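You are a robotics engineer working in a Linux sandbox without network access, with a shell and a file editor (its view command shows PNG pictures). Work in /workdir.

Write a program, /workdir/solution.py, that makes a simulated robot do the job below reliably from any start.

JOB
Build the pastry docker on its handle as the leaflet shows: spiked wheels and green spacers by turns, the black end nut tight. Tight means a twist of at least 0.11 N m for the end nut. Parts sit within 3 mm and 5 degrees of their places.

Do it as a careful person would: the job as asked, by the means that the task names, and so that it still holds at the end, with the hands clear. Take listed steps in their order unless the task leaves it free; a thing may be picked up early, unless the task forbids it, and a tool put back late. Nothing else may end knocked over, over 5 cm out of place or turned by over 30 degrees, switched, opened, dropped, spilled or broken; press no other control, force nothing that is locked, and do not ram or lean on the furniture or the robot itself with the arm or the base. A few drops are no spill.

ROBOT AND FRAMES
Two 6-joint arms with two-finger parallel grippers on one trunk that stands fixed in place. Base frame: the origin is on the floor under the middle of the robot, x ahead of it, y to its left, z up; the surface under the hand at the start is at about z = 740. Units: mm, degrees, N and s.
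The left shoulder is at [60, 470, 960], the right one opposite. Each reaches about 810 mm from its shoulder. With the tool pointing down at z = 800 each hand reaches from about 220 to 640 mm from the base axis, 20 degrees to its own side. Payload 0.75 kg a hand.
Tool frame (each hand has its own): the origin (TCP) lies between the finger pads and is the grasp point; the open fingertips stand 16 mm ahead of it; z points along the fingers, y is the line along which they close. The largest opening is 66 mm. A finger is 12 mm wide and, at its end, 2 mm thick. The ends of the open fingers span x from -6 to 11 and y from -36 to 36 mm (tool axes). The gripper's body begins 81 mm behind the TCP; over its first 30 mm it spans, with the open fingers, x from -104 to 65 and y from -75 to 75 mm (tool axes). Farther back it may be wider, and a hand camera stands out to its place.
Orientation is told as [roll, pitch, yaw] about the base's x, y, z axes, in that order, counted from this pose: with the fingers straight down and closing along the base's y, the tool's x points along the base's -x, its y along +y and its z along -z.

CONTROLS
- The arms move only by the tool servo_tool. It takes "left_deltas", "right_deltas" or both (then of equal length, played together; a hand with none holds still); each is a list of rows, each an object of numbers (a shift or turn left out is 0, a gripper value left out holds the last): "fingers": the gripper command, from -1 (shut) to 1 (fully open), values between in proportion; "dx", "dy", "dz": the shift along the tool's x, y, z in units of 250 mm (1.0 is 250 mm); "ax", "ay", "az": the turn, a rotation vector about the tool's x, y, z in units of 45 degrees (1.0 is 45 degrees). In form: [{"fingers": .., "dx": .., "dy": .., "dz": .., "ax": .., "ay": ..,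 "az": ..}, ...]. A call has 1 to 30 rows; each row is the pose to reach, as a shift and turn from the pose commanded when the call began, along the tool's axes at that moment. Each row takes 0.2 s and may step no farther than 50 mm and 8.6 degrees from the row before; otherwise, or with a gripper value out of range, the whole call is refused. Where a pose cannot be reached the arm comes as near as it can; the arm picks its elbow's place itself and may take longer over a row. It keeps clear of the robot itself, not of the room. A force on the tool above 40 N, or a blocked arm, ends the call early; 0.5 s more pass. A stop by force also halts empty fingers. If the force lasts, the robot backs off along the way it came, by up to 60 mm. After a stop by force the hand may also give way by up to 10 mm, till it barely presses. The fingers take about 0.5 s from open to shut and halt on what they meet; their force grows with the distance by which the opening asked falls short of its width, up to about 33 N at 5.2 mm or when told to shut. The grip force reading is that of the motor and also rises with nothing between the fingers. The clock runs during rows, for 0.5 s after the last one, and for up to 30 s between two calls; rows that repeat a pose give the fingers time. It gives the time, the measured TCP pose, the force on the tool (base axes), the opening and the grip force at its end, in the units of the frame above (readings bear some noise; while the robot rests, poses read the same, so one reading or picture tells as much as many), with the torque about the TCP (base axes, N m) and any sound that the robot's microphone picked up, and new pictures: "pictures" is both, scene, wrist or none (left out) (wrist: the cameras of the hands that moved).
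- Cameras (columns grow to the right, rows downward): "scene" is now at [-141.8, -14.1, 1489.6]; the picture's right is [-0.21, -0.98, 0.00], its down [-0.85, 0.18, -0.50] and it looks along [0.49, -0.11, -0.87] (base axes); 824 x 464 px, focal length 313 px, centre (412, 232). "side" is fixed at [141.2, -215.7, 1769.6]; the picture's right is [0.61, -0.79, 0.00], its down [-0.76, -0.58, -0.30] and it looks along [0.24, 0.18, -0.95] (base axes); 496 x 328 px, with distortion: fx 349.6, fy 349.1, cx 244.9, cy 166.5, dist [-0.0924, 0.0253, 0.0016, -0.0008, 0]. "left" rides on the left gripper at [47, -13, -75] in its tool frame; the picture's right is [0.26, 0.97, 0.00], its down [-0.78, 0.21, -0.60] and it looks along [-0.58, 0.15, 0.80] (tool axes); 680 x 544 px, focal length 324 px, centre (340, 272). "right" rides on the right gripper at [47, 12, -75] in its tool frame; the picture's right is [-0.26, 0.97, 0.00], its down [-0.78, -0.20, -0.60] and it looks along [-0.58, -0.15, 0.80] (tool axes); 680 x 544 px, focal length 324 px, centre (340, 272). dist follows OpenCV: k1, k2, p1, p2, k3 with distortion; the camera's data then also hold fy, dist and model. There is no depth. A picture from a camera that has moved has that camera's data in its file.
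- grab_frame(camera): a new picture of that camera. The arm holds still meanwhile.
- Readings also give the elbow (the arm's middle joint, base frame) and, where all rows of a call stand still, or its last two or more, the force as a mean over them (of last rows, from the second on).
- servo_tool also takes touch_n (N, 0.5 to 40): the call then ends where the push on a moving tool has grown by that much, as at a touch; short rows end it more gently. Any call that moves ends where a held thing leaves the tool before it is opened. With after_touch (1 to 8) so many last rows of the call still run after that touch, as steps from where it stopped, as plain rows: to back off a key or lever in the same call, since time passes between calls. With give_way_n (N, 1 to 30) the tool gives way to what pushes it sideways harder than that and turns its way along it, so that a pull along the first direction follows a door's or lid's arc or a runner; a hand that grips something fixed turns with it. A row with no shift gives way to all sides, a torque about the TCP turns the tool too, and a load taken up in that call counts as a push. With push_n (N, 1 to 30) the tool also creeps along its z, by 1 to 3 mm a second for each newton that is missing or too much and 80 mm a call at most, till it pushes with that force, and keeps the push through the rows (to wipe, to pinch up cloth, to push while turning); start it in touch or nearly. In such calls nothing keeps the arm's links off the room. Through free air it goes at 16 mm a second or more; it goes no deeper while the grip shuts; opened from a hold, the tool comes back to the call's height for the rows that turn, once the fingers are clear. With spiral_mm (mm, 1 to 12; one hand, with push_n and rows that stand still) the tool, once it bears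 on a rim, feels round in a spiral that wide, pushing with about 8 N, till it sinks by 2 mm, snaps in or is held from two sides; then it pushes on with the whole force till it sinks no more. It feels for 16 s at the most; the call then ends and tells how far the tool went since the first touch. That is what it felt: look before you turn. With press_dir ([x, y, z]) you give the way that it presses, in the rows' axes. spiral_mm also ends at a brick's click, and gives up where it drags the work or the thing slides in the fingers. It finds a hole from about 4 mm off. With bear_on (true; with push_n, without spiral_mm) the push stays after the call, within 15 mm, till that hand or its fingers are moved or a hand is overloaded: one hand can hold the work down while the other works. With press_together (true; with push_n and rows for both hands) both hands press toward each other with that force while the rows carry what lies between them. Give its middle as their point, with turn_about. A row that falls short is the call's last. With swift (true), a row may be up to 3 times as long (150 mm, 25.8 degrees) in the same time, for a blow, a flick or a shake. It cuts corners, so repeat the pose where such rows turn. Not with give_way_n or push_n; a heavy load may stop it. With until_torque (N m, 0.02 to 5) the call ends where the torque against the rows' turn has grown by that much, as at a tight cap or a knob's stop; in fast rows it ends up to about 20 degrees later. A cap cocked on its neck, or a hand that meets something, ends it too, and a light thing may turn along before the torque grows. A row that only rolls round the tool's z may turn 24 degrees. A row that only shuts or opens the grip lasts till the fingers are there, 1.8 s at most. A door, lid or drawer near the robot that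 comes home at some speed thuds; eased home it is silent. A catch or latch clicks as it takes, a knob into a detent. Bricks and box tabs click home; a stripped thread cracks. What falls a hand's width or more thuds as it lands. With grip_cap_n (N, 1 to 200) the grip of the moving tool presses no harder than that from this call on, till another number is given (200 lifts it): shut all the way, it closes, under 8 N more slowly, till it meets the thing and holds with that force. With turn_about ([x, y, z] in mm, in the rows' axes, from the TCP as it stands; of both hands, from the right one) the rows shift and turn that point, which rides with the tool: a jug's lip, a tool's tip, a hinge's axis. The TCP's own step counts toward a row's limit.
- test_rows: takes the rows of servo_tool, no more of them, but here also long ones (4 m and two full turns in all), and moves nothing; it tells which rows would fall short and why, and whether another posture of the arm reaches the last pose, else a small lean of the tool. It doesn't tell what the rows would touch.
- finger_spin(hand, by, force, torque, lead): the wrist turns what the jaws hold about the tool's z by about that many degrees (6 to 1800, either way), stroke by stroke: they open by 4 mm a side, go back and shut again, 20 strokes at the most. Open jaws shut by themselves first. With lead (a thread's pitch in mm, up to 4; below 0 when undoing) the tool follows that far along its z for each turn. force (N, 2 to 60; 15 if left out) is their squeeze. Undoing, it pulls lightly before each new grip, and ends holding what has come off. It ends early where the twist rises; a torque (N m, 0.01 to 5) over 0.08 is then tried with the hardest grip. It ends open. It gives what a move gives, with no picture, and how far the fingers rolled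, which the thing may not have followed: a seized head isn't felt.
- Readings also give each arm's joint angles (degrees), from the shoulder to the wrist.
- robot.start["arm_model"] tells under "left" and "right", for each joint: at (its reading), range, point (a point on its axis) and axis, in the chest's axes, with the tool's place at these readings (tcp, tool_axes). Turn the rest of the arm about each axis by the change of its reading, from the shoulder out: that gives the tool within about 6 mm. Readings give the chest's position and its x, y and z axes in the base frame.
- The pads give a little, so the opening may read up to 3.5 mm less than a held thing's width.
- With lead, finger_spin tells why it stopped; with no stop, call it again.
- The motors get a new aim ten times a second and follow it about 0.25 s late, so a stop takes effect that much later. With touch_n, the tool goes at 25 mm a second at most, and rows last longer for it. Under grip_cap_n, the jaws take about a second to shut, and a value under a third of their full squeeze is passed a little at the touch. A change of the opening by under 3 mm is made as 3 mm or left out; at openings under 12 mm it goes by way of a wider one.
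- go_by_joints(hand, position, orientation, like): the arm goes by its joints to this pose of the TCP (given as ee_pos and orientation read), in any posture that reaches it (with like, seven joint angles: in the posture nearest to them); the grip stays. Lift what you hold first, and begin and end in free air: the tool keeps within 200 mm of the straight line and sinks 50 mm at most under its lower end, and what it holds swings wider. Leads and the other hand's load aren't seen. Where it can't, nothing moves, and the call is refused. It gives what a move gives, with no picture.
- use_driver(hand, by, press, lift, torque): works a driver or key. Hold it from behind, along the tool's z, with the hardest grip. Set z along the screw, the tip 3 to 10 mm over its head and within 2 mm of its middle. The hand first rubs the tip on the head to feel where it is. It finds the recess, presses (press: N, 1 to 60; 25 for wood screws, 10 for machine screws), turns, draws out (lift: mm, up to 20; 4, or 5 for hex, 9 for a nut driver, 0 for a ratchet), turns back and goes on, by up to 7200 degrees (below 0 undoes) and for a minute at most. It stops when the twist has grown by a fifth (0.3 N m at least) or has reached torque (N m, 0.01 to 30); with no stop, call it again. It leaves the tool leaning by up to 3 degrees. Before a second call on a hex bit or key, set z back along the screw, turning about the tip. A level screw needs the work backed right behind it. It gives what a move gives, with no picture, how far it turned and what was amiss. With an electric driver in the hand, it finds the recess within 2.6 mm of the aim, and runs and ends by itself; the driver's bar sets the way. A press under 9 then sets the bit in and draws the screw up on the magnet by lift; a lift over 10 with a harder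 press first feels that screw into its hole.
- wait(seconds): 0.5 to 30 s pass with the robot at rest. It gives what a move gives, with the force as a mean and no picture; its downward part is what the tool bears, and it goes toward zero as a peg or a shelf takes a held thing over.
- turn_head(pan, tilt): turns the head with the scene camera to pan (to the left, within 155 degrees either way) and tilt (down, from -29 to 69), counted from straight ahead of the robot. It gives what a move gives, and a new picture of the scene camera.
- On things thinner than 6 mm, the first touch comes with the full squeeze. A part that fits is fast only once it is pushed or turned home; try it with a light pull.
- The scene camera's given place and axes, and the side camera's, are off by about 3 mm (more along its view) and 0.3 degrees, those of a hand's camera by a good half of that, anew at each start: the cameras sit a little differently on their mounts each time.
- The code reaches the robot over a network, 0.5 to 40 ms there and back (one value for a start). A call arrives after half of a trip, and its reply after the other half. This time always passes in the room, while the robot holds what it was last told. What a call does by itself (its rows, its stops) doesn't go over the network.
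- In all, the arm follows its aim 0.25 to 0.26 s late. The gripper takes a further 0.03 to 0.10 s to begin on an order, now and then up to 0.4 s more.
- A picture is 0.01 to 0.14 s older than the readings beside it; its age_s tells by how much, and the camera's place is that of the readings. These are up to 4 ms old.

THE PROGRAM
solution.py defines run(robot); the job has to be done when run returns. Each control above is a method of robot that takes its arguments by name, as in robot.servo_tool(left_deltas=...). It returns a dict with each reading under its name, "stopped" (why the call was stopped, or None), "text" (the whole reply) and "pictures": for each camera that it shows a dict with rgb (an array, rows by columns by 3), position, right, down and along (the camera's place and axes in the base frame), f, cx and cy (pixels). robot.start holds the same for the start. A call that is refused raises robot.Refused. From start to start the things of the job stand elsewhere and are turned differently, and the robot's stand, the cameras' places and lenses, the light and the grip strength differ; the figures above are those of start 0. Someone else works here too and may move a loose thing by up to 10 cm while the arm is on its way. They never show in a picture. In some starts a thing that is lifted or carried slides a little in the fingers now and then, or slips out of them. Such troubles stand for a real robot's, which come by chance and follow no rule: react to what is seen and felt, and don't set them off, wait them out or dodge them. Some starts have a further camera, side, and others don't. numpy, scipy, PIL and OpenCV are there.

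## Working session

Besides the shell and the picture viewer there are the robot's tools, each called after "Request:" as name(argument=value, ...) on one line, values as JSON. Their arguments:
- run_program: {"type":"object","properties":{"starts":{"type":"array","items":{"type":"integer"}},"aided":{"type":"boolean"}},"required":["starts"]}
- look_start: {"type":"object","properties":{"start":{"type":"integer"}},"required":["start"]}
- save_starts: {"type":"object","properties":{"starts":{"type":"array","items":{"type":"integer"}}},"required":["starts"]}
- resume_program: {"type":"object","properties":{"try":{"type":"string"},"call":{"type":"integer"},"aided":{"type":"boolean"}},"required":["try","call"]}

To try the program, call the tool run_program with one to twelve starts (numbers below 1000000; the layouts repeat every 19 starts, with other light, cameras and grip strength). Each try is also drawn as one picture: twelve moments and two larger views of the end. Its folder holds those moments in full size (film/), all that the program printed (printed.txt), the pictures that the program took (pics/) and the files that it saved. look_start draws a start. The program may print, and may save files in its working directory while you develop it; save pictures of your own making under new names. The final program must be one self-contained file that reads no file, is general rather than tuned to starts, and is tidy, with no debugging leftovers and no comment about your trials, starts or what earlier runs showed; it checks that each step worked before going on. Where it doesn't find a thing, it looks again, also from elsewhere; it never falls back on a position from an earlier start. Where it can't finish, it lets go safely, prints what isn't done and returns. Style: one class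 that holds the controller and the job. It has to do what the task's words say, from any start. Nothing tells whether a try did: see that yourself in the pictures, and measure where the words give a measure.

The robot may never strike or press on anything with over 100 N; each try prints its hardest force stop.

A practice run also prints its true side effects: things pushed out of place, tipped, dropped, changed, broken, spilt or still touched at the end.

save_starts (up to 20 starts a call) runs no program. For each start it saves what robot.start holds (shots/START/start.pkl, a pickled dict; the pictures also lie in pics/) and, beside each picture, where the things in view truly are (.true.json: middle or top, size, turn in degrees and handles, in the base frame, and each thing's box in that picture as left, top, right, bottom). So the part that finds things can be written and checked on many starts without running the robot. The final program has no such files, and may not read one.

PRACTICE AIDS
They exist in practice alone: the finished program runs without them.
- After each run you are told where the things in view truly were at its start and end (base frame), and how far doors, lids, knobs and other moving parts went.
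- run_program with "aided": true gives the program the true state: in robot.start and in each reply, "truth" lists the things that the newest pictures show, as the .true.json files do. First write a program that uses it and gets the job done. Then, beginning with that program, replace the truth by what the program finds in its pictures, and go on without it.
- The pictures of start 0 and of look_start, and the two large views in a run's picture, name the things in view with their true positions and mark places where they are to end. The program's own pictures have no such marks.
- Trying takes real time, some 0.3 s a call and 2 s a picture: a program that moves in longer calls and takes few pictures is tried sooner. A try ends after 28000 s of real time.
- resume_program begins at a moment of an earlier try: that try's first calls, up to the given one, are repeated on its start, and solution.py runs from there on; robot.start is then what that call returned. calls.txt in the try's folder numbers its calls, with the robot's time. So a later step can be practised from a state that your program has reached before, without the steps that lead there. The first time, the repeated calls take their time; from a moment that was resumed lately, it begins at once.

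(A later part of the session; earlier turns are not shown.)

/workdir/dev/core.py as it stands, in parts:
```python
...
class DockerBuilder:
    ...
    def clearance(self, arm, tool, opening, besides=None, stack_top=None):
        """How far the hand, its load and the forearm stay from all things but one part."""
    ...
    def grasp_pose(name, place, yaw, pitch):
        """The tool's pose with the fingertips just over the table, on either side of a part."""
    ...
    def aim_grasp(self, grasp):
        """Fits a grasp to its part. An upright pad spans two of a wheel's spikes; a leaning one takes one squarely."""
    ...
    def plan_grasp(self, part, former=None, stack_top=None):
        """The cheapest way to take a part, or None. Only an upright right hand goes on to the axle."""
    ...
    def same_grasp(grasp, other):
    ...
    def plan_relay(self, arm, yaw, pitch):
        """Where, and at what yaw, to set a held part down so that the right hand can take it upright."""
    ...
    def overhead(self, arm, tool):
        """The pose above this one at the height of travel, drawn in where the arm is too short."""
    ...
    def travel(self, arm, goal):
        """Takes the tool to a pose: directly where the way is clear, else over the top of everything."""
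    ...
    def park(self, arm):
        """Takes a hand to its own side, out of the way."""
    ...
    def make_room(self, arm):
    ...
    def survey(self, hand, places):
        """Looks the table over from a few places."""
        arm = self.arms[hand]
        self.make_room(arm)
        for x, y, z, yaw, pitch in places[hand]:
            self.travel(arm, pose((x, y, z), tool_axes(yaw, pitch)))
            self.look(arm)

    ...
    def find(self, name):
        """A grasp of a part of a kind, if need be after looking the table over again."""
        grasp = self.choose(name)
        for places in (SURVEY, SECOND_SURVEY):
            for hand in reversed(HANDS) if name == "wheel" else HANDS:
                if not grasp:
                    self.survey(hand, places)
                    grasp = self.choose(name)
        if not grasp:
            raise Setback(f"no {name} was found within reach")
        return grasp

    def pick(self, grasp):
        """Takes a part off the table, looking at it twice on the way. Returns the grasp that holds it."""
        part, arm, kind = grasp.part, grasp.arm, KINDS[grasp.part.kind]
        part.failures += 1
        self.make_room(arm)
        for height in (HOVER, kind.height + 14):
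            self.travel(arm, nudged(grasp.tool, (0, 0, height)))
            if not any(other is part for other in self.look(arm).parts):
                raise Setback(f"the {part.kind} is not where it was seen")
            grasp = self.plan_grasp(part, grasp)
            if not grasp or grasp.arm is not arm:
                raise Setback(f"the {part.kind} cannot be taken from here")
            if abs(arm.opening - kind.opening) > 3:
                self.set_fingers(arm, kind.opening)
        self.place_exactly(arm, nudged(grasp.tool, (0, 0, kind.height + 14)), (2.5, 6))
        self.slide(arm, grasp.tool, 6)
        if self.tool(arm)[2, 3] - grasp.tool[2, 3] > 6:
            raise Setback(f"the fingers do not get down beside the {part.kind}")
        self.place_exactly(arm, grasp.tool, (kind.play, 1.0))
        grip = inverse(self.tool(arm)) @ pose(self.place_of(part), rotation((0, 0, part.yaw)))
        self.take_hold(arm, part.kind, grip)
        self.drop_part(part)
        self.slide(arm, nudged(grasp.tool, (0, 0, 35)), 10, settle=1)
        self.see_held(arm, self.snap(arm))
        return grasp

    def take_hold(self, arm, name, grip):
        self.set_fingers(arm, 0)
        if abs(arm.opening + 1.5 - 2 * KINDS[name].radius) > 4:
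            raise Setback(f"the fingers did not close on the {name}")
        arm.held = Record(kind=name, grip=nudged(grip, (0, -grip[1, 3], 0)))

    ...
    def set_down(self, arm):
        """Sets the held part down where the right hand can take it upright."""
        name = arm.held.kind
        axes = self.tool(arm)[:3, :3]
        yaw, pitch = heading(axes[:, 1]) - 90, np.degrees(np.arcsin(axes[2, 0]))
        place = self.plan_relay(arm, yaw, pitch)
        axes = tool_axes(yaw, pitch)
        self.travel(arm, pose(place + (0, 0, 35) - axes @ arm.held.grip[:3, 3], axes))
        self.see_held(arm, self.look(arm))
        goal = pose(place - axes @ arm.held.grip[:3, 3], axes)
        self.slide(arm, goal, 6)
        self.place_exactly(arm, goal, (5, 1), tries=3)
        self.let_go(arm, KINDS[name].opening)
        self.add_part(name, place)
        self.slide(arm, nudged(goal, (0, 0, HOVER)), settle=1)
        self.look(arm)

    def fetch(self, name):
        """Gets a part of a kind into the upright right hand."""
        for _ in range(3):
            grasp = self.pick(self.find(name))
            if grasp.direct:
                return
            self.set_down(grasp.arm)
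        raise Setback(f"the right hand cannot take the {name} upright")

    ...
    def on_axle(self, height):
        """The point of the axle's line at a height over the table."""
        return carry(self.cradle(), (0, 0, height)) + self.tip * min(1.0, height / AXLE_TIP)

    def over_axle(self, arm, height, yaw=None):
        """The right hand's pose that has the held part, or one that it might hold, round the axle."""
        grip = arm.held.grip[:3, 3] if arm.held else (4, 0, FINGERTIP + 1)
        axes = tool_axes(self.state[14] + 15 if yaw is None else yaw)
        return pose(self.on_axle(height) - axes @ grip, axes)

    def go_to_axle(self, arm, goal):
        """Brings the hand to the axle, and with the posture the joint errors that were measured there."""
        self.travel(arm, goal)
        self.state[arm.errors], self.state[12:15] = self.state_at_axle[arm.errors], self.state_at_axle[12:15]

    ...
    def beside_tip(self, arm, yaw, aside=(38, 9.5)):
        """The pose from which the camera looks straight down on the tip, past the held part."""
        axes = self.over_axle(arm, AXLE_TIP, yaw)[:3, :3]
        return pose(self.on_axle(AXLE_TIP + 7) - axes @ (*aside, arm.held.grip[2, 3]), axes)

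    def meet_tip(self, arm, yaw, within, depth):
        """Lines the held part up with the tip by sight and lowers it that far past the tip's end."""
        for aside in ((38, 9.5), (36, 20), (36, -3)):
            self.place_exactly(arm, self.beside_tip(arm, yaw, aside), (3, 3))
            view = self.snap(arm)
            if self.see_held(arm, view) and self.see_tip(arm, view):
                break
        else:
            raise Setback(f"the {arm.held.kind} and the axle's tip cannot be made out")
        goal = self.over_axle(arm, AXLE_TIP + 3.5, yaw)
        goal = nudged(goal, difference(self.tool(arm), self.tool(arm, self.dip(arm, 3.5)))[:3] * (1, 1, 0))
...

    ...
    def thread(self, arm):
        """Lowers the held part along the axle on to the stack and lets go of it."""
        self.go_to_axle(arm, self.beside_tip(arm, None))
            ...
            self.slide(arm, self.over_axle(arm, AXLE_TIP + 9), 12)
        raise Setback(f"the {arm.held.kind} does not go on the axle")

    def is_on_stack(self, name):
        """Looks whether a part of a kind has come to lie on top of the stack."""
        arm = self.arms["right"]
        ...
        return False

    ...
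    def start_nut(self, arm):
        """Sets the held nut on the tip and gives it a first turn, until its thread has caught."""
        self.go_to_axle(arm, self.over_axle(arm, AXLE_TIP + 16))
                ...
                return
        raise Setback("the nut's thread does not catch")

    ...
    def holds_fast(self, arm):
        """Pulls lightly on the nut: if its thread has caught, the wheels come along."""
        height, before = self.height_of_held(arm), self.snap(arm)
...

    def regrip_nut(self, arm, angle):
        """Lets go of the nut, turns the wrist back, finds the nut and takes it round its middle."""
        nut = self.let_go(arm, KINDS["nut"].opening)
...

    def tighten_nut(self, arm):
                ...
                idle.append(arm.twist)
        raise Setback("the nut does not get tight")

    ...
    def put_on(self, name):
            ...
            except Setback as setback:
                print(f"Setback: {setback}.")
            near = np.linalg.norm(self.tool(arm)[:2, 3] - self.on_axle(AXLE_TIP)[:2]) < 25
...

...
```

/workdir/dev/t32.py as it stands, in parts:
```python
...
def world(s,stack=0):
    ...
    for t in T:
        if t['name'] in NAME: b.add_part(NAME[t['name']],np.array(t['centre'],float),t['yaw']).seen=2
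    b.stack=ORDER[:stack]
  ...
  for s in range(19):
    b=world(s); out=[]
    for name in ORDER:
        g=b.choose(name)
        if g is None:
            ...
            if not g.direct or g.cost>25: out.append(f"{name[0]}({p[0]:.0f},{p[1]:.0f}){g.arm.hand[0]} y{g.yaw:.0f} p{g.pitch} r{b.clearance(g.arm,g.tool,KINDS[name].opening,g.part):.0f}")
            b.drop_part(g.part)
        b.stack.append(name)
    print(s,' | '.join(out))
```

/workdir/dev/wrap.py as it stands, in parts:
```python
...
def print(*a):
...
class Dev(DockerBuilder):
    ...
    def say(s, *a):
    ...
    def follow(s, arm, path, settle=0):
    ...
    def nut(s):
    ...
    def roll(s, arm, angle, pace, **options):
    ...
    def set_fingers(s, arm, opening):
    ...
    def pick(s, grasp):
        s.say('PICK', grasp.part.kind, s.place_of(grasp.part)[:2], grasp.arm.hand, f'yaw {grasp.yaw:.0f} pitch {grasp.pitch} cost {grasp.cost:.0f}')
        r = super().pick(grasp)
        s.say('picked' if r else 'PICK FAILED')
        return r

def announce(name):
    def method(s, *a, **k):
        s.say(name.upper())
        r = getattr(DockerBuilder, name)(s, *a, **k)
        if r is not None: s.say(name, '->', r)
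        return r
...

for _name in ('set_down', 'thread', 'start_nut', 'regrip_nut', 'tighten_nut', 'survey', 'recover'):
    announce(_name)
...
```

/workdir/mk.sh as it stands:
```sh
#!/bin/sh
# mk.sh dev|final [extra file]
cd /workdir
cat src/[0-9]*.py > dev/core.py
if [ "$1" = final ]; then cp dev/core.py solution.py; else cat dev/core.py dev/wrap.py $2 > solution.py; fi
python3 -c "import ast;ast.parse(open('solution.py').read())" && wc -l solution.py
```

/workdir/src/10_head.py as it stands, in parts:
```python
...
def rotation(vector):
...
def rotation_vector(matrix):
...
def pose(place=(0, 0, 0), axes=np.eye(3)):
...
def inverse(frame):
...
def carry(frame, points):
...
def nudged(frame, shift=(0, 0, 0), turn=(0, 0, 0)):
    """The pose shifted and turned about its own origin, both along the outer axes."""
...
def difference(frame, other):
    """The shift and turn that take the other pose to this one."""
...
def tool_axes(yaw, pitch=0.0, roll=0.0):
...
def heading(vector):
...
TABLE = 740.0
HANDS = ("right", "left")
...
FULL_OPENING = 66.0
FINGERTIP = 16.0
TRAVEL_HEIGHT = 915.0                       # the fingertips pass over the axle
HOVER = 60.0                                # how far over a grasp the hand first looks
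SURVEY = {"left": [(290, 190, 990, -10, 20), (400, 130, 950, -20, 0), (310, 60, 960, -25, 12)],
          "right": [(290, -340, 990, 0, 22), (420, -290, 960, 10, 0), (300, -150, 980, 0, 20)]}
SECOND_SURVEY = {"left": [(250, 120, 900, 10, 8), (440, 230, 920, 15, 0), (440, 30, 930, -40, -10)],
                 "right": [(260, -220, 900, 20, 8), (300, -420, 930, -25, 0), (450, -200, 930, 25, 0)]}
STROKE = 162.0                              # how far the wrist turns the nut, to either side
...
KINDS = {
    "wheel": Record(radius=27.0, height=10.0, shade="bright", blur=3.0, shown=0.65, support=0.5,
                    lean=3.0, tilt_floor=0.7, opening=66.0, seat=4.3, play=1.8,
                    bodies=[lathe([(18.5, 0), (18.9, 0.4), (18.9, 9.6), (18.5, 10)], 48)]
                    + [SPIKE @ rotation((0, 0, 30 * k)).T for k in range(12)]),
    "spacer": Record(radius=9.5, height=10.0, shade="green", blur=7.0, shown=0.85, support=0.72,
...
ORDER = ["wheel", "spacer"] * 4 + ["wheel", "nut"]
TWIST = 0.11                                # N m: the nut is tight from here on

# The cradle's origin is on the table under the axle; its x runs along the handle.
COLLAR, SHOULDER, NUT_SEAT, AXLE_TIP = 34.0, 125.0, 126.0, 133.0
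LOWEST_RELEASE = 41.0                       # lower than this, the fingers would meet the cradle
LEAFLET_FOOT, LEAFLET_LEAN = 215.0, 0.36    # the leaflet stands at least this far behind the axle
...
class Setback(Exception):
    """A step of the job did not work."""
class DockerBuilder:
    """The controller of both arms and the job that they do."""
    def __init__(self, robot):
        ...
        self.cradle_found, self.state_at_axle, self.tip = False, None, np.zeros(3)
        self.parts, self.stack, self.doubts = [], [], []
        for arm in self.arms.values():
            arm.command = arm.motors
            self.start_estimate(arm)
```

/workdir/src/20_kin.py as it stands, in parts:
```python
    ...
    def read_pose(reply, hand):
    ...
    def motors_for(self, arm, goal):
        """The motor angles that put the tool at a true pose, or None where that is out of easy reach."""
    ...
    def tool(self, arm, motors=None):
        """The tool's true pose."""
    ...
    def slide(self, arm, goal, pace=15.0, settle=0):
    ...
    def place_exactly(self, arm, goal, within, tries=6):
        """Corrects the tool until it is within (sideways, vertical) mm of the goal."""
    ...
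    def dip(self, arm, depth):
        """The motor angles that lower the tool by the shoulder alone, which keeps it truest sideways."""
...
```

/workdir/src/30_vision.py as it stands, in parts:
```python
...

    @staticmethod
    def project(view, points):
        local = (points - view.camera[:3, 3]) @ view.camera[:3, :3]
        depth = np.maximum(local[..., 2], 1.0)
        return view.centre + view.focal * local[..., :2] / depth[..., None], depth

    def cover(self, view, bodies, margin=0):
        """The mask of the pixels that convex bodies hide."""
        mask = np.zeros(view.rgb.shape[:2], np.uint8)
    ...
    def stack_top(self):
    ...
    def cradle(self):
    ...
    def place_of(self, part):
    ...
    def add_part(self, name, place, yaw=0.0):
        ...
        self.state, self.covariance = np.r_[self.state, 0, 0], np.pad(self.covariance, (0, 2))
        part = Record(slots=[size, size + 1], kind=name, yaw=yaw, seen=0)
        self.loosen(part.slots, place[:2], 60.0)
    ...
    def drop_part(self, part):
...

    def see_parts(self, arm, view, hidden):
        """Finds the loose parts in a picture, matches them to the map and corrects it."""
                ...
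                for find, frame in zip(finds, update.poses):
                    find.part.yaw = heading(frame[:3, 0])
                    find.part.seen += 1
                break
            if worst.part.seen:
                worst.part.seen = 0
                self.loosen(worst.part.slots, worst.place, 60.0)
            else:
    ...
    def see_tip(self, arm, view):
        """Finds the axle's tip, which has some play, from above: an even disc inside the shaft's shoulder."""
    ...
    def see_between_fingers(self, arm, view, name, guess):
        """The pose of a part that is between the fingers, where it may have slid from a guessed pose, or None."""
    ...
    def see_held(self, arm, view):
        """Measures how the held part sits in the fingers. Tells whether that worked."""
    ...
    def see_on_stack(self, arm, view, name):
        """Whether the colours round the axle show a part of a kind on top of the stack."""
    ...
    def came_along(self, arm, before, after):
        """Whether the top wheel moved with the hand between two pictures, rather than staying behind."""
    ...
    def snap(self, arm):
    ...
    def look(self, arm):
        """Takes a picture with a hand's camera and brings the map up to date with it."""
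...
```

```bash
cd /workdir && sed 's/  */ /g; s/\.0,/,/g; s/\.0\]/]/g' runs/015_start1/log.txt | awk '/START_NUT/{f=1} f' | grep -v " move \|REGRIP\|fingers right 42" | sed 's/, (\[44[0-9].*//; s/(\[44[0-9], -1[0-9]*, 81[0-9]\], -[0-9]*, [0-9]*), //' | cut -c1-190
```

```text
[356 t=419] START_NUT
[359 t=425] roll -162.0 23 j6 -161.3 tool [ 365.5 -113.9 900.7] Fz 0.2 Tz -0.06 open 23.6 29.4 [([364, -110, 891], 141, 1)
[362 t=428] held True 1.0 [ 1.5 -0. 18.5] change [ 0. 0. -0.1 -0.2 -0.4 1.2] opening 23.6
[362 t=428] tip [0.4 0.4 0. ] True [72. 31.] [([445, -118, 812], 0)]
[365 t=437] roll 162.0 11 {'until_torque': 0.1} j6 161.5 tool [ 362.2 -114.1 888.7] Fz -1.0 Tz 0.05 open 23.6 29.8 [([361, -111, 879], 177, 1)
[368 t=438] along True [0.987, 0.897] [([361, -110, 881], 177, 0)
[369 t=439] TIGHTEN_NUT
[371 t=444] roll -162.0 23 j6 -161.2 tool [ 362.1 -115.8 888. ] Fz -1.4 Tz -0.05 open 42.4 0.1 [([361, -111, 879], 177, 0)
[377 t=448] fingers right 0 -> 23.8 29.9 F [3.3 1.7 0.8] 
[377 t=448] regrip_nut -> 130.00788223882978
[378 t=459] roll 162.0 11 {'until_torque': 0.1} j6 161.6 tool [ 362.6 -114. 881.7] Fz 0.7 Tz 0.0 open 23.6 30.0 [([360, -112, 878], -146, 0)
[380 t=463] roll -162.0 23 j6 -161.0 tool [ 362.5 -114.8 881.4] Fz -1.7 Tz -0.04 open 41.6 0.0 [([360, -112, 878], -146, 0)
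[382 t=465] fingers right 0 -> 23.8 30.1 F [-4.7 -6. 0.5] 
[382 t=465] regrip_nut -> 129.12857650094975
[383 t=471] roll 162.0 11 {'until_torque': 0.1} j6 161.3 tool [ 361.6 -113.7 881.4] Fz 0.2 Tz 0.04 open 23.8 29.8 [([360, -111, 878], -109, 0)
[385 t=476] roll -162.0 23 j6 -161.0 tool [ 362. -114.3 880.9] Fz 0.1 Tz -0.03 open 41.8 0.1 [([359, -111, 877], -109, 0)
[390 t=479] fingers right 0 -> 23.6 29.5 F [ 4.6 5.5 -0.7] 
[390 t=479] regrip_nut -> 127.9822897626251
[391 t=480] roll -158.0 3 j6 -158.1 tool [ 361. -112.8 882.7] Fz 0.6 Tz 0.03 open 23.6 29.7 [([359, -110, 877], -112, 0)
[392 t=481] roll -155.0 3 j6 -155.2 tool [ 360.9 -113.1 882.7] Fz -1.1 Tz 0.02 open 23.6 30.3 [([359, -110, 877], -115, 0)
[393 t=487] roll 162.0 11 {'until_torque': 0.1} j6 161.5 tool [ 360.9 -113.7 882.2] Fz -0.1 Tz 0.04 open 23.6 29.6 [([359, -111, 877], -71, 0)
[395 t=492] roll -162.0 23 j6 -161.2 tool [ 361.2 -114. 882.2] Fz -2.8 Tz -0.05 open 41.6 0.1 [([359, -111, 876], -71, 0)
[403 t=498] fingers right 0 -> 23.2 30.3 F [-5.5 -6.2 0.4] 
[403 t=498] regrip_nut -> 127.64195002961412
[404 t=499] roll -157.9 3 j6 -158.0 tool [ 359.2 -113.8 882.1] Fz 3.7 Tz -0.01 open 23.2 29.9 [([359, -110, 876], -74, 0)
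[405 t=500] roll -154.9 3 j6 -155.5 tool [ 359.2 -113.6 882.1] Fz 2.7 Tz 0.06 open 23.2 30.3 [([359, -110, 876], -77, 0)
[406 t=506] roll 162.0 11 {'until_torque': 0.1} j6 161.5 tool [ 360.1 -112.8 881.8] Fz 1.4 Tz 0.03 open 23.2 30.4 [([359, -108, 875], -34, 1)
[408 t=511] roll -162.0 23 j6 -161.7 tool [ 360. -112.1 881.6] Fz 0.1 Tz 0.04 open 42.2 0.2 [([359, -108, 875], -34, 1)
[414 t=515] fingers right 0 -> 23.6 29.9 F [-2.8 -4.3 0.5] 
[414 t=515] regrip_nut -> 126.54836288221429
[415 t=516] roll -158.8 3 j6 -159.2 tool [ 361.3 -111. 880.7] Fz 3.2 Tz 0.04 open 23.6 30.4 [([359, -108, 875], -37, 1)
[416 t=517] roll -155.8 3 j6 -156.0 tool [ 361.3 -111. 880.7] Fz 2.1 Tz 0.07 open 23.6 30.4 [([359, -108, 875], -40, 1)
[417 t=524] roll 162.0 11 {'until_torque': 0.1} j6 161.5 tool [ 360.8 -110.8 879.7] Fz 3.4 Tz 0.08 open 23.4 29.3 [([359, -108, 874], 0, 1)
[419 t=528] roll -162.0 23 j6 -161.3 tool [ 360.3 -110.1 878. ] Fz 2.1 Tz 0.0 open 42.4 0.0 [([359, -109, 874], 0, 1)
[422 t=530] fingers right 0 -> 23.8 30.0 F [ 8.8 9.3 -1.1] 
[422 t=530] regrip_nut -> 125.38855876929927
[423 t=531] roll -158.5 3 j6 -158.6 tool [ 360.4 -111.3 881.4] Fz -0.8 Tz 0.0 open 23.8 30.0 [([359, -108, 874], -4, 1)
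[424 t=532] roll -155.5 3 j6 -155.8 tool [ 360.4 -111.4 881.4] Fz -0.3 Tz 0.02 open 23.8 30.1 [([359, -108, 874], -7, 1)
 [425] servo_tool {'until_torque': 0.1} stopped: stopped in row 21 (right hand): the torque grew by the amount asked; the commanded pose is now the measured one | right joints allow a turn a
[425 t=537] roll 162.0 11 {'until_torque': 0.1} j6 52.8 tool [ 361.4 -112.7 881.8] Fz 1.0 Tz -0.23 open 23.8 29.9 True [([359, -110, 875], 146, 1)
[427 t=541] roll -162.0 23 j6 -162.4 tool [ 362.1 -112.7 882. ] Fz -0.4 Tz 0.0 open 41.8 0.1 [([359, -110, 874], 146, 1)
[431 t=544] fingers right 0 -> 23.6 30.0 F [-4.8 -7.5 -0.9] 
[431 t=544] regrip_nut -> 124.69994410254117
[432 t=545] roll -159.3 3 j6 -161.4 tool [ 360.5 -112.6 881.7] Fz -0.5 Tz 0.22 open 23.6 29.4 [([359, -110, 874], 144, 1)
[433 t=546] roll -156.3 3 j6 -158.3 tool [ 361. -111.9 881.5] Fz 3.1 Tz 0.2 open 23.6 29.9 [([359, -109, 874], 141, 1)
[434 t=547] roll -153.3 3 j6 -156.1 tool [ 360.9 -111.8 881.5] Fz 2.5 Tz 0.39 open 23.6 30.0 [([359, -109, 874], 140, 1)
[435 t=548] roll -150.3 3 j6 -153.0 tool [ 360.8 -111.8 881.5] Fz 3.0 Tz 0.4 open 23.8 30.0 [([359, -109, 874], 140, 1)
[435 t=548] tighten_nut -> 0.35000000000000003
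[436 t=549] fingers right 66.0 -> 65.6 0.1 F [-1.4 -1.2 0.9] 
Built, twist 0.35 N m
```

```bash
cd /workdir && cat > src/50_job.py <<'E'

    # ------------------------------------------------------------ fetching a part

    def survey(self, hand, places):
        """Looks the table over from a few places."""
        arm = self.arms[hand]
        self.make_room(arm)
        for x, y, z, yaw, pitch in places[hand]:
            goal = pose((x, y, z), tool_axes(yaw, pitch))
            if self.motors_for(arm, goal) is not None:
                self.travel(arm, goal)
                self.look(arm)

    def choose(self, name, most_doubts):
        """The best grasp of any part of a kind, or None. A part that the growing stack would block comes first."""
        best = (np.inf, None)
        for part in self.parts:
            place = self.place_of(part)
            doubts = sum(kind == name and np.linalg.norm(place - where) < 25 for kind, where in self.doubts)
            local = carry(inverse(self.cradle()), place)
            maybe_drawn = local[0] > LEAFLET_FOOT - 20 and not part.solid
            grasp = part.kind == name and doubts <= most_doubts and not maybe_drawn and self.plan_grasp(part)
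            if grasp:
                later = self.plan_grasp(part, stack_top=SHOULDER) if np.linalg.norm(local) < 140 else grasp
                urgency = 3 * (later.cost - grasp.cost) if later else 300
                cost = grasp.cost - urgency + 30 * doubts + 100 / (1 + part.seen) ** 2
                best = min(best, (cost, grasp), key=lambda option: option[0])
        return best[1]

    def find(self, name):
        """A grasp of a part of a kind, if need be after looking the table over again."""
        grasp = self.choose(name, 1)
        for places in (SURVEY, SECOND_SURVEY):
            for hand in reversed(HANDS) if name == "wheel" else HANDS:
                if not grasp:
                    self.survey(hand, places)
                    grasp = self.choose(name, 1 if places is SURVEY and hand == "right" else ATTEMPTS)
        if not grasp:
            raise Setback(f"no {name} was found within reach")
        return grasp

    def look_at(self, arm, part):
        if not any(other is part for other in self.look(arm).parts):
            self.drop_part(part)
            raise Setback(f"the {part.kind} is not where it was seen")

    def hover(self, grasp):
        """Brings a hand over a part and plans the grasp anew from what it sees there."""
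        for _ in range(4):
            self.make_room(grasp.arm)
            self.travel(grasp.arm, nudged(grasp.tool, (0, 0, HOVER)))
            self.look_at(grasp.arm, grasp.part)
            former, grasp = grasp, self.plan_grasp(grasp.part, grasp)
            if not grasp:
                break
            if self.same_grasp(grasp, former) and np.linalg.norm(difference(grasp.tool, former.tool)[:3]) < 15:
                return grasp
        raise Setback(f"there is no way to take the {former.part.kind}")

    def land(self, arm, goal, within):
        """Brings the tool to a pose at the table without bearing down on it. Tells whether it got down."""
        self.slide(arm, goal, 6)
        if self.tool(arm)[2, 3] < goal[2, 3] + 6:
            self.place_exactly(arm, goal, (within, 1.0), tries=2)
        short = self.tool(arm)[2, 3] - goal[2, 3]
        if short > 1.0:
            self.follow(arm, [arm.motors])
        if short < 3.5:
            self.place_exactly(arm, nudged(goal, (0, 0, max(short, 0.0))), (within, 1.2), tries=4)
        return short < 3.5

    def pick(self, grasp):
        """Takes a part off the table, looking at it twice on the way. Returns the grasp that holds it."""
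        part, kind = grasp.part, KINDS[grasp.part.kind]
        self.doubts.append((part.kind, self.place_of(part)))
        grasp = self.hover(grasp)
        arm, close = grasp.arm, (0, 0, kind.height + 14)
        if abs(arm.opening - kind.opening) > 3:
            self.set_fingers(arm, kind.opening)
        self.slide(arm, nudged(grasp.tool, close), settle=1)
        self.look_at(arm, part)
        self.aim_grasp(grasp)
        if self.clearance(arm, grasp.tool, kind.opening, part) < 1:
            raise Setback(f"there is no room to take the {part.kind}")
        self.place_exactly(arm, nudged(grasp.tool, close), (2.5, 6))
        if not self.land(arm, grasp.tool, kind.play):
            raise Setback(f"the fingers do not get down beside the {part.kind}")
        self.take_hold(arm, part.kind, pose(self.place_of(part), rotation((0, 0, part.yaw))))
        self.drop_part(part)
        self.doubts.pop()
        self.slide(arm, nudged(grasp.tool, (0, 0, 35)), 10, settle=1)
        self.see_held(arm, self.snap(arm))
        return grasp

    def take_hold(self, arm, name, where):
        grip = inverse(self.tool(arm)) @ where
        self.set_fingers(arm, 0)
        if abs(arm.opening + 1.5 - 2 * KINDS[name].radius) > 4:
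            raise Setback(f"the fingers did not close on the {name}")
        arm.held = Record(kind=name, grip=nudged(grip, (0, -grip[1, 3], 0)))

    def let_go(self, arm, opening):
        arm.held = None
        self.set_fingers(arm, opening)

    def set_down(self, arm):
        """Sets the held part down where the right hand can take it upright."""
        name = arm.held.kind
        pitch = np.degrees(np.arcsin(self.tool(arm)[2, 0]))
        place, yaw = self.plan_relay(arm, self.yaw_of(arm), pitch)
        axes = tool_axes(yaw, pitch)
        self.travel(arm, pose(place + (0, 0, 35) - axes @ arm.held.grip[:3, 3], axes))
        self.see_held(arm, self.look(arm))
        goal = pose(place - axes @ arm.held.grip[:3, 3], axes)
        self.land(arm, goal, 6)
        self.let_go(arm, KINDS[name].opening)
        self.add_part(name, place).solid = True
        self.slide(arm, nudged(goal, (0, 0, HOVER)), settle=1)
        self.look(arm)

    def fetch(self, name):
        """Gets a part of a kind into the upright right hand."""
        for _ in range(3):
            grasp = self.pick(self.find(name))
            if grasp.direct:
                return
            self.set_down(grasp.arm)
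        raise Setback(f"the right hand cannot take the {name} upright")

    # ------------------------------------------------------------ at the axle

    def yaw_of(self, arm):
        return heading(self.tool(arm)[:3, 1] @ rotation((0, 0, 90)))

    def height_of_held(self, arm):
        return (self.tool(arm) @ arm.held.grip)[2, 3] - TABLE

    def on_axle(self, height):
        """The point of the axle's line at a height over the table."""
        return carry(self.cradle(), (0, 0, height)) + self.tip * min(1.0, height / AXLE_TIP)

    def over_axle(self, arm, height, yaw=None):
        """The right hand's pose that has the held part, or one that it might hold, round the axle."""
        grip = arm.held.grip[:3, 3] if arm.held else (4, 0, FINGERTIP + 1)
        axes = tool_axes(self.state[14] + 15 if yaw is None else yaw)
        return pose(self.on_axle(height) - axes @ grip, axes)

    def go_to_axle(self, arm, goal):
        """Brings the hand to the axle, and with the posture the joint errors that were measured there."""
        self.make_room(arm)
        self.travel(arm, goal)
        self.state[arm.errors], self.state[12:15] = self.state_at_axle[arm.errors], self.state_at_axle[12:15]

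    def measure_axle(self):
        """Looks the table over, then measures the cradle from the posture in which the right hand works at it."""
        arm = self.arms["right"]
        for hand in reversed(HANDS):
            self.survey(hand, SURVEY)
        if not self.cradle_found:
            self.survey("right", SECOND_SURVEY)
        if not self.cradle_found:
            raise Setback("the handle's cradle was not found")
        shown = []
        for height in (50, 24, 8):
            self.travel(arm, self.over_axle(arm, AXLE_TIP + height))
            shown.append(self.look(arm).shows_cradle)
        if not any(shown[1:]):
            self.cradle_found = False
            raise Setback("the handle's cradle is not where it was seen")
        self.state_at_axle = self.state[:15].copy()

    def beside_tip(self, arm, yaw, aside=(38, 9.5)):
        """The pose from which the camera looks straight down on the tip, past the held part."""
        axes = self.over_axle(arm, AXLE_TIP, yaw)[:3, :3]
        return pose(self.on_axle(AXLE_TIP + 7) - axes @ (*aside, arm.held.grip[2, 3]), axes)

    def meet_tip(self, arm, yaw, within, depth):
        """Lines the held part up with the tip by sight and lowers it that far past the tip's end."""
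        for aside in ((38, 9.5), (36, 20), (36, -3)):
            self.place_exactly(arm, self.beside_tip(arm, yaw, aside), (3, 3))
            view = self.snap(arm)
            if self.see_held(arm, view) and self.see_tip(arm, view):
                break
        else:
            raise Setback(f"the {arm.held.kind} and the axle's tip cannot be made out")
        goal = self.over_axle(arm, AXLE_TIP + 3.5, yaw)
        goal = nudged(goal, difference(self.tool(arm), self.tool(arm, self.dip(arm, 3.5)))[:3] * (1, 1, 0))
        self.slide(arm, nudged(goal, (0, 0, 1.5)), 12)
        self.place_exactly(arm, goal, (within, 1.5), tries=12)
        self.follow(arm, [self.dip(arm, self.height_of_held(arm) - AXLE_TIP + depth)])

    def thread(self, arm):
        """Lowers the held part along the axle on to the stack and lets go of it."""
        self.go_to_axle(arm, self.beside_tip(arm, None))
        low = max(self.stack_top() + 2, LOWEST_RELEASE)
        for _ in range(4):
            self.meet_tip(arm, None, 1.1, 7)
            if self.height_of_held(arm) < AXLE_TIP - 3.5:
                self.slide(arm, self.over_axle(arm, low), 9)
                if self.height_of_held(arm) < low + 4:
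                    self.let_go(arm, FULL_OPENING)
                    self.slide(arm, self.over_axle(arm, AXLE_TIP + 10))
                    return
            self.slide(arm, self.over_axle(arm, AXLE_TIP + 9), 12)
        raise Setback(f"the {arm.held.kind} does not go on the axle")

    def is_on_axle(self, arm, name):
        """Looks whether a part of a kind has come to lie on top of the stack."""
        height = AXLE_TIP + (20 if name == "nut" else 10)
        if np.linalg.norm(difference(self.tool(arm), self.over_axle(arm, height))) > 15:
            self.go_to_axle(arm, self.over_axle(arm, height))
        for yaw in (15, -15):
            self.place_exactly(arm, self.over_axle(arm, height, self.state[14] + yaw), (12, 6))
            view = self.snap(arm)
            if name == "nut":
                self.nut = self.see_between_fingers(arm, view, name, pose(self.on_axle(NUT_SEAT + 4)))
            if self.nut is not None or name != "nut" and self.see_on_stack(arm, view, name):
                return True
        return False

    # ------------------------------------------------------------ the nut

    def start_nut(self, arm):
        """Sets the held nut on the tip and gives it a first turn, until its thread has caught."""
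        self.go_to_axle(arm, self.over_axle(arm, AXLE_TIP + 16))
        for _ in range(3):
            self.place_exactly(arm, self.over_axle(arm, AXLE_TIP + 9, self.yaw_of(arm)), (8, 3))
            self.roll(arm, -STROKE, 23)
            self.meet_tip(arm, self.yaw_of(arm), 0.5, 2.3)
            self.roll(arm, STROKE, 11, until_torque=0.1)
            if self.holds_fast(arm):
                self.nut = self.tool(arm) @ arm.held.grip
                return
        self.slide(arm, self.over_axle(arm, AXLE_TIP + 12, self.yaw_of(arm)))
        raise Setback("the nut's thread does not catch")

    def holds_fast(self, arm):
        """Pulls lightly on the nut: if its thread has caught, the wheels come along."""
        height, before = self.height_of_held(arm), self.snap(arm)
        for _ in range(4):
            if self.height_of_held(arm) < height + 2.5:
                self.follow(arm, [self.dip(arm, self.height_of_held(arm) - height - 4)])
        if not self.came_along(arm, before, self.snap(arm)):
            return False
        self.follow(arm, [self.dip(arm, self.height_of_held(arm) - height)])
        return True

    def regrip_nut(self, arm):
        """Lets go of the nut, turns the wrist back, finds the nut and takes it round its middle."""
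        self.let_go(arm, KINDS["nut"].opening)
        self.roll(arm, -STROKE, 23)
        for _ in range(3):
            seen = self.see_between_fingers(arm, self.snap(arm), "nut", self.nut)
            self.nut = self.nut if seen is None else seen
            axes = tool_axes(self.yaw_of(arm))
            goal = pose(np.r_[self.nut[:2, 3], TABLE + NUT_SEAT] - axes @ (KINDS["nut"].seat, 0, FINGERTIP), axes)
            near = np.linalg.norm(difference(goal, self.tool(arm))[:3]) < 10
            self.place_exactly(arm, goal, (0.9, 1.3))
            if seen is not None and near:
                break
        self.take_hold(arm, "nut", self.nut)

    def try_twist(self, arm, idle):
        """Turns the held nut on in small steps. Returns the twist that it bears over the last two of them."""
        twists = []
        while len(twists) < 2 or len(twists) < 8 and 0.04 < min(twists[-2:]) < TWIST + TWIST_MARGIN:
            self.roll(arm, arm.command[5] + 3, 3)
            twists.append(arm.twist - idle)
        return min(twists[-2:])

    def tighten_nut(self, arm):
        """Runs the nut down stroke by stroke, until it is on its seat and bears the twist."""
        idle = []
        for _ in range(16):
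            self.regrip_nut(arm)
            if self.nut[2, 3] < TABLE + NUT_SEAT + 2:
                self.twist = self.try_twist(arm, np.median(idle) if idle else IDLE_TWIST)
                if self.twist >= TWIST + TWIST_MARGIN:
                    return self.let_go(arm, FULL_OPENING)
            if not self.roll(arm, STROKE, 11, until_torque=0.1):
                idle.append(arm.twist)
            self.nut = pose((self.tool(arm) @ arm.held.grip)[:3, 3])
        raise Setback("the nut does not get tight")

    # ------------------------------------------------------------ the whole job

    def recover(self):
        """Empties the hands and raises them: a part on the axle stays there, any other is set down."""
        for arm in self.arms.values():
            if arm.held and self.nut is None:
                self.slide(arm, self.overhead(arm, self.tool(arm)))
                self.set_down(arm)
            if arm.fingers < -0.9:
                self.let_go(arm, min(FULL_OPENING, max(arm.opening + 20, 36)))
            if self.tool(arm)[2, 3] < TRAVEL_HEIGHT - 10:
                self.slide(arm, self.overhead(arm, self.tool(arm)), settle=1)
            if self.cradle_found:
                self.look(arm)

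    def put_on(self, name, again):
        """Puts the next part on the axle, unless an earlier attempt has left it there."""
        arm = self.arms["right"]
        if not (again and self.is_on_axle(arm, name)):
            self.fetch(name)
            if name == "nut":
                self.start_nut(arm)
            else:
                self.thread(arm)
                if not self.is_on_axle(arm, name):
                    raise Setback(f"the {name} is not on the stack")
        if name == "nut":
            self.tighten_nut(arm)
        self.stack.append(name)

    def persist(self, step):
        """Does a step of the job, starting it again after each setback. Tells whether it got done."""
        for attempt in range(ATTEMPTS):
            try:
                if attempt:
                    self.recover()
                step(attempt > 0)
                return True
            except (Setback, self.robot.Refused) as setback:
                print(f"Setback: {setback}.")
        return False

    def withdraw(self):
        self.recover()
        for arm in self.arms.values():
            self.park(arm)

    def build(self):
        if self.persist(lambda again: self.measure_axle()):
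            for name in ORDER:
                if not self.persist(lambda again: self.put_on(name, again)):
                    break
        clear = self.persist(lambda again: self.withdraw())
        if len(self.stack) == len(ORDER):
            print(f"The docker is built; its nut bore a twist of {self.twist:.2f} N m.")
        else:
            print("Not done. Still to be put on or tightened: " + ", ".join(ORDER[len(self.stack):]) + ".")
        if not clear:
            print("Not done: the hands could not be emptied and taken clear.")


def run(robot):
    DockerBuilder(robot).build()
E
python3 - <<'E'
s=open('/workdir/src/10_head.py').read()
s=s.replace('''TWIST = 0.11                                # N m: the nut is tight from here on
''','''TWIST, TWIST_MARGIN, IDLE_TWIST = 0.11, 0.06, 0.06      # N m: tight, to spare, and the wrist's own friction
ATTEMPTS = 8
''')
s=s.replace("self.parts, self.stack, self.doubts = [], [], []\n","self.parts, self.stack, self.doubts = [], [], []\n        self.nut, self.twist = None, 0.0    # the nut's pose once it is on the axle, and the twist that it bore\n")
open('/workdir/src/10_head.py','w').write(s)
s=open('/workdir/src/30_vision.py').read()
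s=s.replace(", seen=0)",", seen=0, eye=None, solid=False)")
s=s.replace('''                    find.part.yaw = heading(frame[:3, 0])
                    find.part.seen += 1
''','''                    self.count_sighting(find.part, view, heading(frame[:3, 0]))
''')
s=s.replace('''                worst.part.seen = 0
''','''                worst.part.seen, worst.part.eye = 0, None
''')
s=s.replace('''    def see_parts(self''','''    @staticmethod
    def count_sighting(part, view, yaw):
        """Unlike a drawing on the leaflet, a solid part is at one place from two points of view."""
        part.yaw, part.seen = yaw, part.seen + 1
        part.eye = view.camera[:3, 3] if part.eye is None else part.eye
        part.solid |= np.linalg.norm(view.camera[:3, 3] - part.eye) > 70

    def see_parts(self''')
open('/workdir/src/30_vision.py','w').write(s)
s=open('/workdir/dev/wrap.py').read()
s=s.replace("'survey', 'recover'","'survey', 'recover', 'is_on_axle', 'land', 'try_twist'")
s=s.replace("        r = super().pick(grasp)\n        s.say('picked' if r else 'PICK FAILED')","        r = super().pick(grasp)\n        s.say('picked', r.arm.hand, f'yaw {r.yaw:.0f} pitch {r.pitch} cost {r.cost:.0f}')")
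s=s.replace("        s.say(name.upper())\n","        if name not in ('land', 'try_twist'): s.say(name.upper())\n").replace("if r is not None: s.say(name","if r is not None and (name, r) != ('land', True): s.say(name")
open('/workdir/dev/wrap.py','w').write(s)
s=open('/workdir/dev/t32.py').read()
s=s.replace("t['yaw']).seen=2","t['yaw']).solid=True").replace("b.choose(name)","b.choose(name,1)")
s=s.replace("""            b.drop_part(g.part)
""","""            b.drop_part(g.part)
            if not g.direct:
                g.arm.held=Record(kind=name,grip=inverse(g.tool)@pose(p)); g.arm.motors=b.motors_for(g.arm,g.tool)
                try: q,y=b.plan_relay(g.arm,g.yaw,g.pitch); out[-1]+=f'>{np.linalg.norm(q-p):.0f}'
                except Setback: out[-1]+='>NOWHERE'
                g.arm.held=None
""").replace("print(s,' | '.join(out))","print(s,' | '.join(o for o in out if ' p0 r' not in o or 'l y' not in o),f'{time.time()-t0:.0f}s')").replace("b=world(s); out=[]","b=world(s); out=[]; t0=time.time()")
open('/workdir/dev/t32.py','w').write(s)
E
./mk.sh dev; python3 dev/t32.py
```

```text
1467 solution.py
0 w(469,-26)r y23 p-15 r20>73 | w(534,80)l y-27 p-15 r34>164 1s
1 w(428,5)l y-21 p-8 r30>77 | s(238,-252)r y-180 p0 r18 | w(531,45)l y-27 p-22 r42>181 2s
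2 s(298,-167)r y-15 p0 r9 | w(504,-44)r y9 p-15 r12>111 1s
3 w(409,11)l y1 p-8 r22>89 | w(496,-31)l y-67 p-30 r24>104 2s
4 w(531,-21)l y-21 p-36 r23>119 1s
5 w(229,-117)r y-189 p0 r8 | w(451,-16)r y17 p-15 r42>38 1s
6 w(532,99)l y8 p-15 r48>192 | w(459,1)r y25 p-15 r14>92 | w(548,-19)l y-41 p-36 r31>227 1s
7 w(544,25)l y-12 p-30 r75>143 | n(556,-204)r y90 p-15 r15>98 1s
8 s(218,-242)r y0 p22 r23>44 | w(521,14)l y-35 p-22 r45>127 1s
9 s(454,-248)r y90 p0 r6 | w(443,23)l y-8 p-8 r57>72 | s(204,-384)r y0 p30 r19>79 | w(229,-44)r y-4 p15 r21>33 2s
10 w(539,13)l y-40 p-30 r17>145 1s
11 w(227,3)r y-2 p15 r19>35 | n(504,-283)r y-90 p15 r14>57 1s
12 w(443,202)l y0 p-8 r29>208 | w(440,47)l y-12 p-8 r16>94 | w(228,158)l y-4 p15 r20>159 | NONE spacer [array([ 207., -103.])] | w(222,10)l y32 p30 r14>102 | n(450,-193)r y150 p0 r12 2s
13 w(241,76)r y-170 p0 r18 | w(493,187)l y13 p-15 r17>232 | w(518,51)l y-37 p-15 r15>197 1s
14 w(455,28)l y-30 p-8 r94>72 1s
15 w(496,1)l y-27 p-22 r52>129 1s
16 w(550,107)l y4 p-15 r31>212 | w(520,8)l y-23 p-30 r62>153 1s
17 w(429,5)l y-12 p-8 r59>51 | w(514,-49)r y-7 p-22 r17>104 1s
18 w(576,24)l y-30 p-36 r20>239 1s
```

```bash
cd /workdir && cat > dev/t36.py <<'E'
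from t32 import *
b=world(12,1)
for p in list(b.parts):
    if np.linalg.norm(b.place_of(p)[:2]-(207,-103))>5: b.drop_part(p)
part=b.parts[0]; res=[]
for arm in b.arms.values():
  for pitch in range(-54,55,3):
    for yaw in range(-180,180,5):
        t=b.grasp_pose('spacer',b.place_of(part),yaw,pitch)
        c=b.clearance(arm,t,32,part)
        if c>0.5 and b.motors_for(arm,t) is not None: res.append((round(float(c),1),arm.hand[0],yaw,pitch))
print(sorted(res,reverse=True)[:40]); print([r for r in sorted(res,reverse=True) if abs(r[3])<=42][:20])
E
python3 dev/t36.py
```

```text
[(5.7, 'r', -170, -18), (4.7, 'r', 170, -15), (4.7, 'r', -170, -15), (4.6, 'r', 175, -15), (4.5, 'r', 175, -12), (3.7, 'r', 25, 15), (3.7, 'r', 20, 15), (3.7, 'l', 25, 15), (3.0, 'r', 25, 18), (3.0, 'r', -155, -27), (3.0, 'l', 25, 18), (3.0, 'l', -155, -27), (2.9, 'r', -155, -30), (2.9, 'l', -155, -30), (2.5, 'r', 35, 21), (2.5, 'l', 35, 21), (2.4, 'r', 0, 15), (2.3, 'r', 175, -9), (2.2, 'r', 165, -21), (2.2, 'r', -180, -18), (2.1, 'r', -165, -21), (2.0, 'r', -170, -21), (1.9, 'r', 25, 21), (1.9, 'r', -155, -24), (1.9, 'l', 25, 21), (1.9, 'l', -155, -24), (1.8, 'r', 25, 12), (1.8, 'r', 20, 12), (1.8, 'r', 15, 12), (1.8, 'r', 10, 12), (1.8, 'r', 5, 12), (1.8, 'r', 0, 12), (1.8, 'r', -5, 12), (1.8, 'r', -10, 12), (1.8, 'r', -15, 12), (1.8, 'r', -170, -27), (1.8, 'l', 25, 12), (1.7, 'r', -170, -30), (1.6, 'r', 175, -24), (1.6, 'r', 170, -12)]
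[(5.7, 'r', -170, -18), (4.7, 'r', 170, -15), (4.7, 'r', -170, -15), (4.6, 'r', 175, -15), (4.5, 'r', 175, -12), (3.7, 'r', 25, 15), (3.7, 'r', 20, 15), (3.7, 'l', 25, 15), (3.0, 'r', 25, 18), (3.0, 'r', -155, -27), (3.0, 'l', 25, 18), (3.0, 'l', -155, -27), (2.9, 'r', -155, -30), (2.9, 'l', -155, -30), (2.5, 'r', 35, 21), (2.5, 'l', 35, 21), (2.4, 'r', 0, 15), (2.3, 'r', 175, -9), (2.2, 'r', 165, -21), (2.2, 'r', -180, -18)]
```

```bash
cd /workdir && cat > dev/x9.py <<'E'


def run(robot):
    import re
    b = DockerBuilder(robot); b.state[:] = 0
    rng = np.random.default_rng(1); out = []
    for hand, count in (('right', 1300), ('left', 200)):
        arm = b.arms[hand]; y = 230 * arm.side
        origin = inverse(b.read_pose(robot.start, hand))
        while sum(o[0] == hand for o in out) < count:
            yaw, pitch, roll, z = rng.uniform(-180, 180), rng.uniform(-40, 40), rng.uniform(-30, 30), rng.uniform(700, 800)
            a, e = pose((370, y, z), tool_axes(yaw, pitch, roll)), pose((130, y, z), tool_axes(yaw, pitch, roll))
            ms = [b.motors_for(arm, nudged(a, (dx, 0, 0))) for dx in (0, -100, -170)]
            if any(m is None for m in ms) or np.ptp([m[5] for m in ms]) > 90: continue
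            rows = []
            for t in [b.tool(arm, arm.motors + (ms[0] - arm.motors) * k) for k in (0.25, 0.5, 0.75)] + [a, e]:
                step = origin @ t
                rows.append(dict(zip(("dx", "dy", "dz", "ax", "ay", "az"), np.r_[step[:3, 3] / 250, rotation_vector(step) / 45].tolist())))
            out.append((hand, e, robot.test_rows(**{hand + '_deltas': rows})['text']))
    pickle.dump(out, open('out.pkl', 'wb'))
E
./mk.sh dev dev/x9.py
```

```text
1487 solution.py
```

Request:
run_program(starts=[5], aided=true)

```text
start 5: the program ran to its end; ended at 38 s after 1500 calls; force stops 0; side effects: none; picture: runs/021_start5/film.png
truly, at the start (base frame, mm): spiked wheel middle [229.0, -117.0, 745.0], turned -114.0 degrees; green spacer middle [377.0, -257.0, 745.0], turned 26.0 degrees; spiked wheel middle [246.0, -36.0, 745.0], turned -90.0 degrees; green spacer middle [253.0, -282.0, 745.0], turned -72.0 degrees; spiked wheel middle [343.0, -65.0, 745.0], turned -50.0 degrees; green spacer middle [403.0, -370.0, 745.0], turned 0.0 degrees; spiked wheel middle [411.0, 97.0, 745.0], turned -18.0 degrees; green spacer middle [282.0, -336.0, 745.0], turned -74.0 degrees; spiked wheel middle [451.0, -16.0, 745.0], turned -73.0 degrees; end nut middle [439.0, -326.0, 748.0], turned -140.0 degrees; docker handle middle [375.0, -171.0, 812.0], turned -96.0 degrees; screw spindle middle [418.0, 297.0, 774.0], turned -96.0 degrees; large thumb nut middle [295.0, 280.0, 748.0], turned -96.0 degrees; spindle block middle [418.0, 297.0, 757.0], turned -96.0 degrees; large thumb nut middle [301.0, 339.0, 748.0], turned -96.0 degrees; docker leaflet middle [622.0, -179.0, 873.0], turned -93.0 degrees
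truly, at the end (base frame, mm): spiked wheel middle [229.0, -117.0, 745.0], turned -114.0 degrees; green spacer middle [377.0, -257.0, 745.0], turned 26.0 degrees; spiked wheel middle [246.0, -36.0, 745.0], turned -90.0 degrees; green spacer middle [253.0, -282.0, 745.0], turned -72.0 degrees; spiked wheel middle [343.0, -65.0, 745.0], turned -50.0 degrees; green spacer middle [403.0, -370.0, 745.0], turned 0.0 degrees; spiked wheel middle [411.0, 97.0, 745.0], turned -18.0 degrees; green spacer middle [282.0, -336.0, 745.0], turned -74.0 degrees; spiked wheel middle [451.0, -16.0, 745.0], turned -73.0 degrees; end nut middle [439.0, -326.0, 748.0], turned -140.0 degrees; docker handle middle [375.0, -171.0, 812.0], turned -96.0 degrees; screw spindle middle [418.0, 297.0, 774.0], turned -96.0 degrees; large thumb nut middle [295.0, 280.0, 748.0], turned -96.0 degrees; spindle block middle [418.0, 297.0, 757.0], turned -96.0 degrees; large thumb nut middle [301.0, 339.0, 748.0], turned -96.0 degrees; docker leaflet middle [622.0, -179.0, 873.0], turned -93.0 degrees
```

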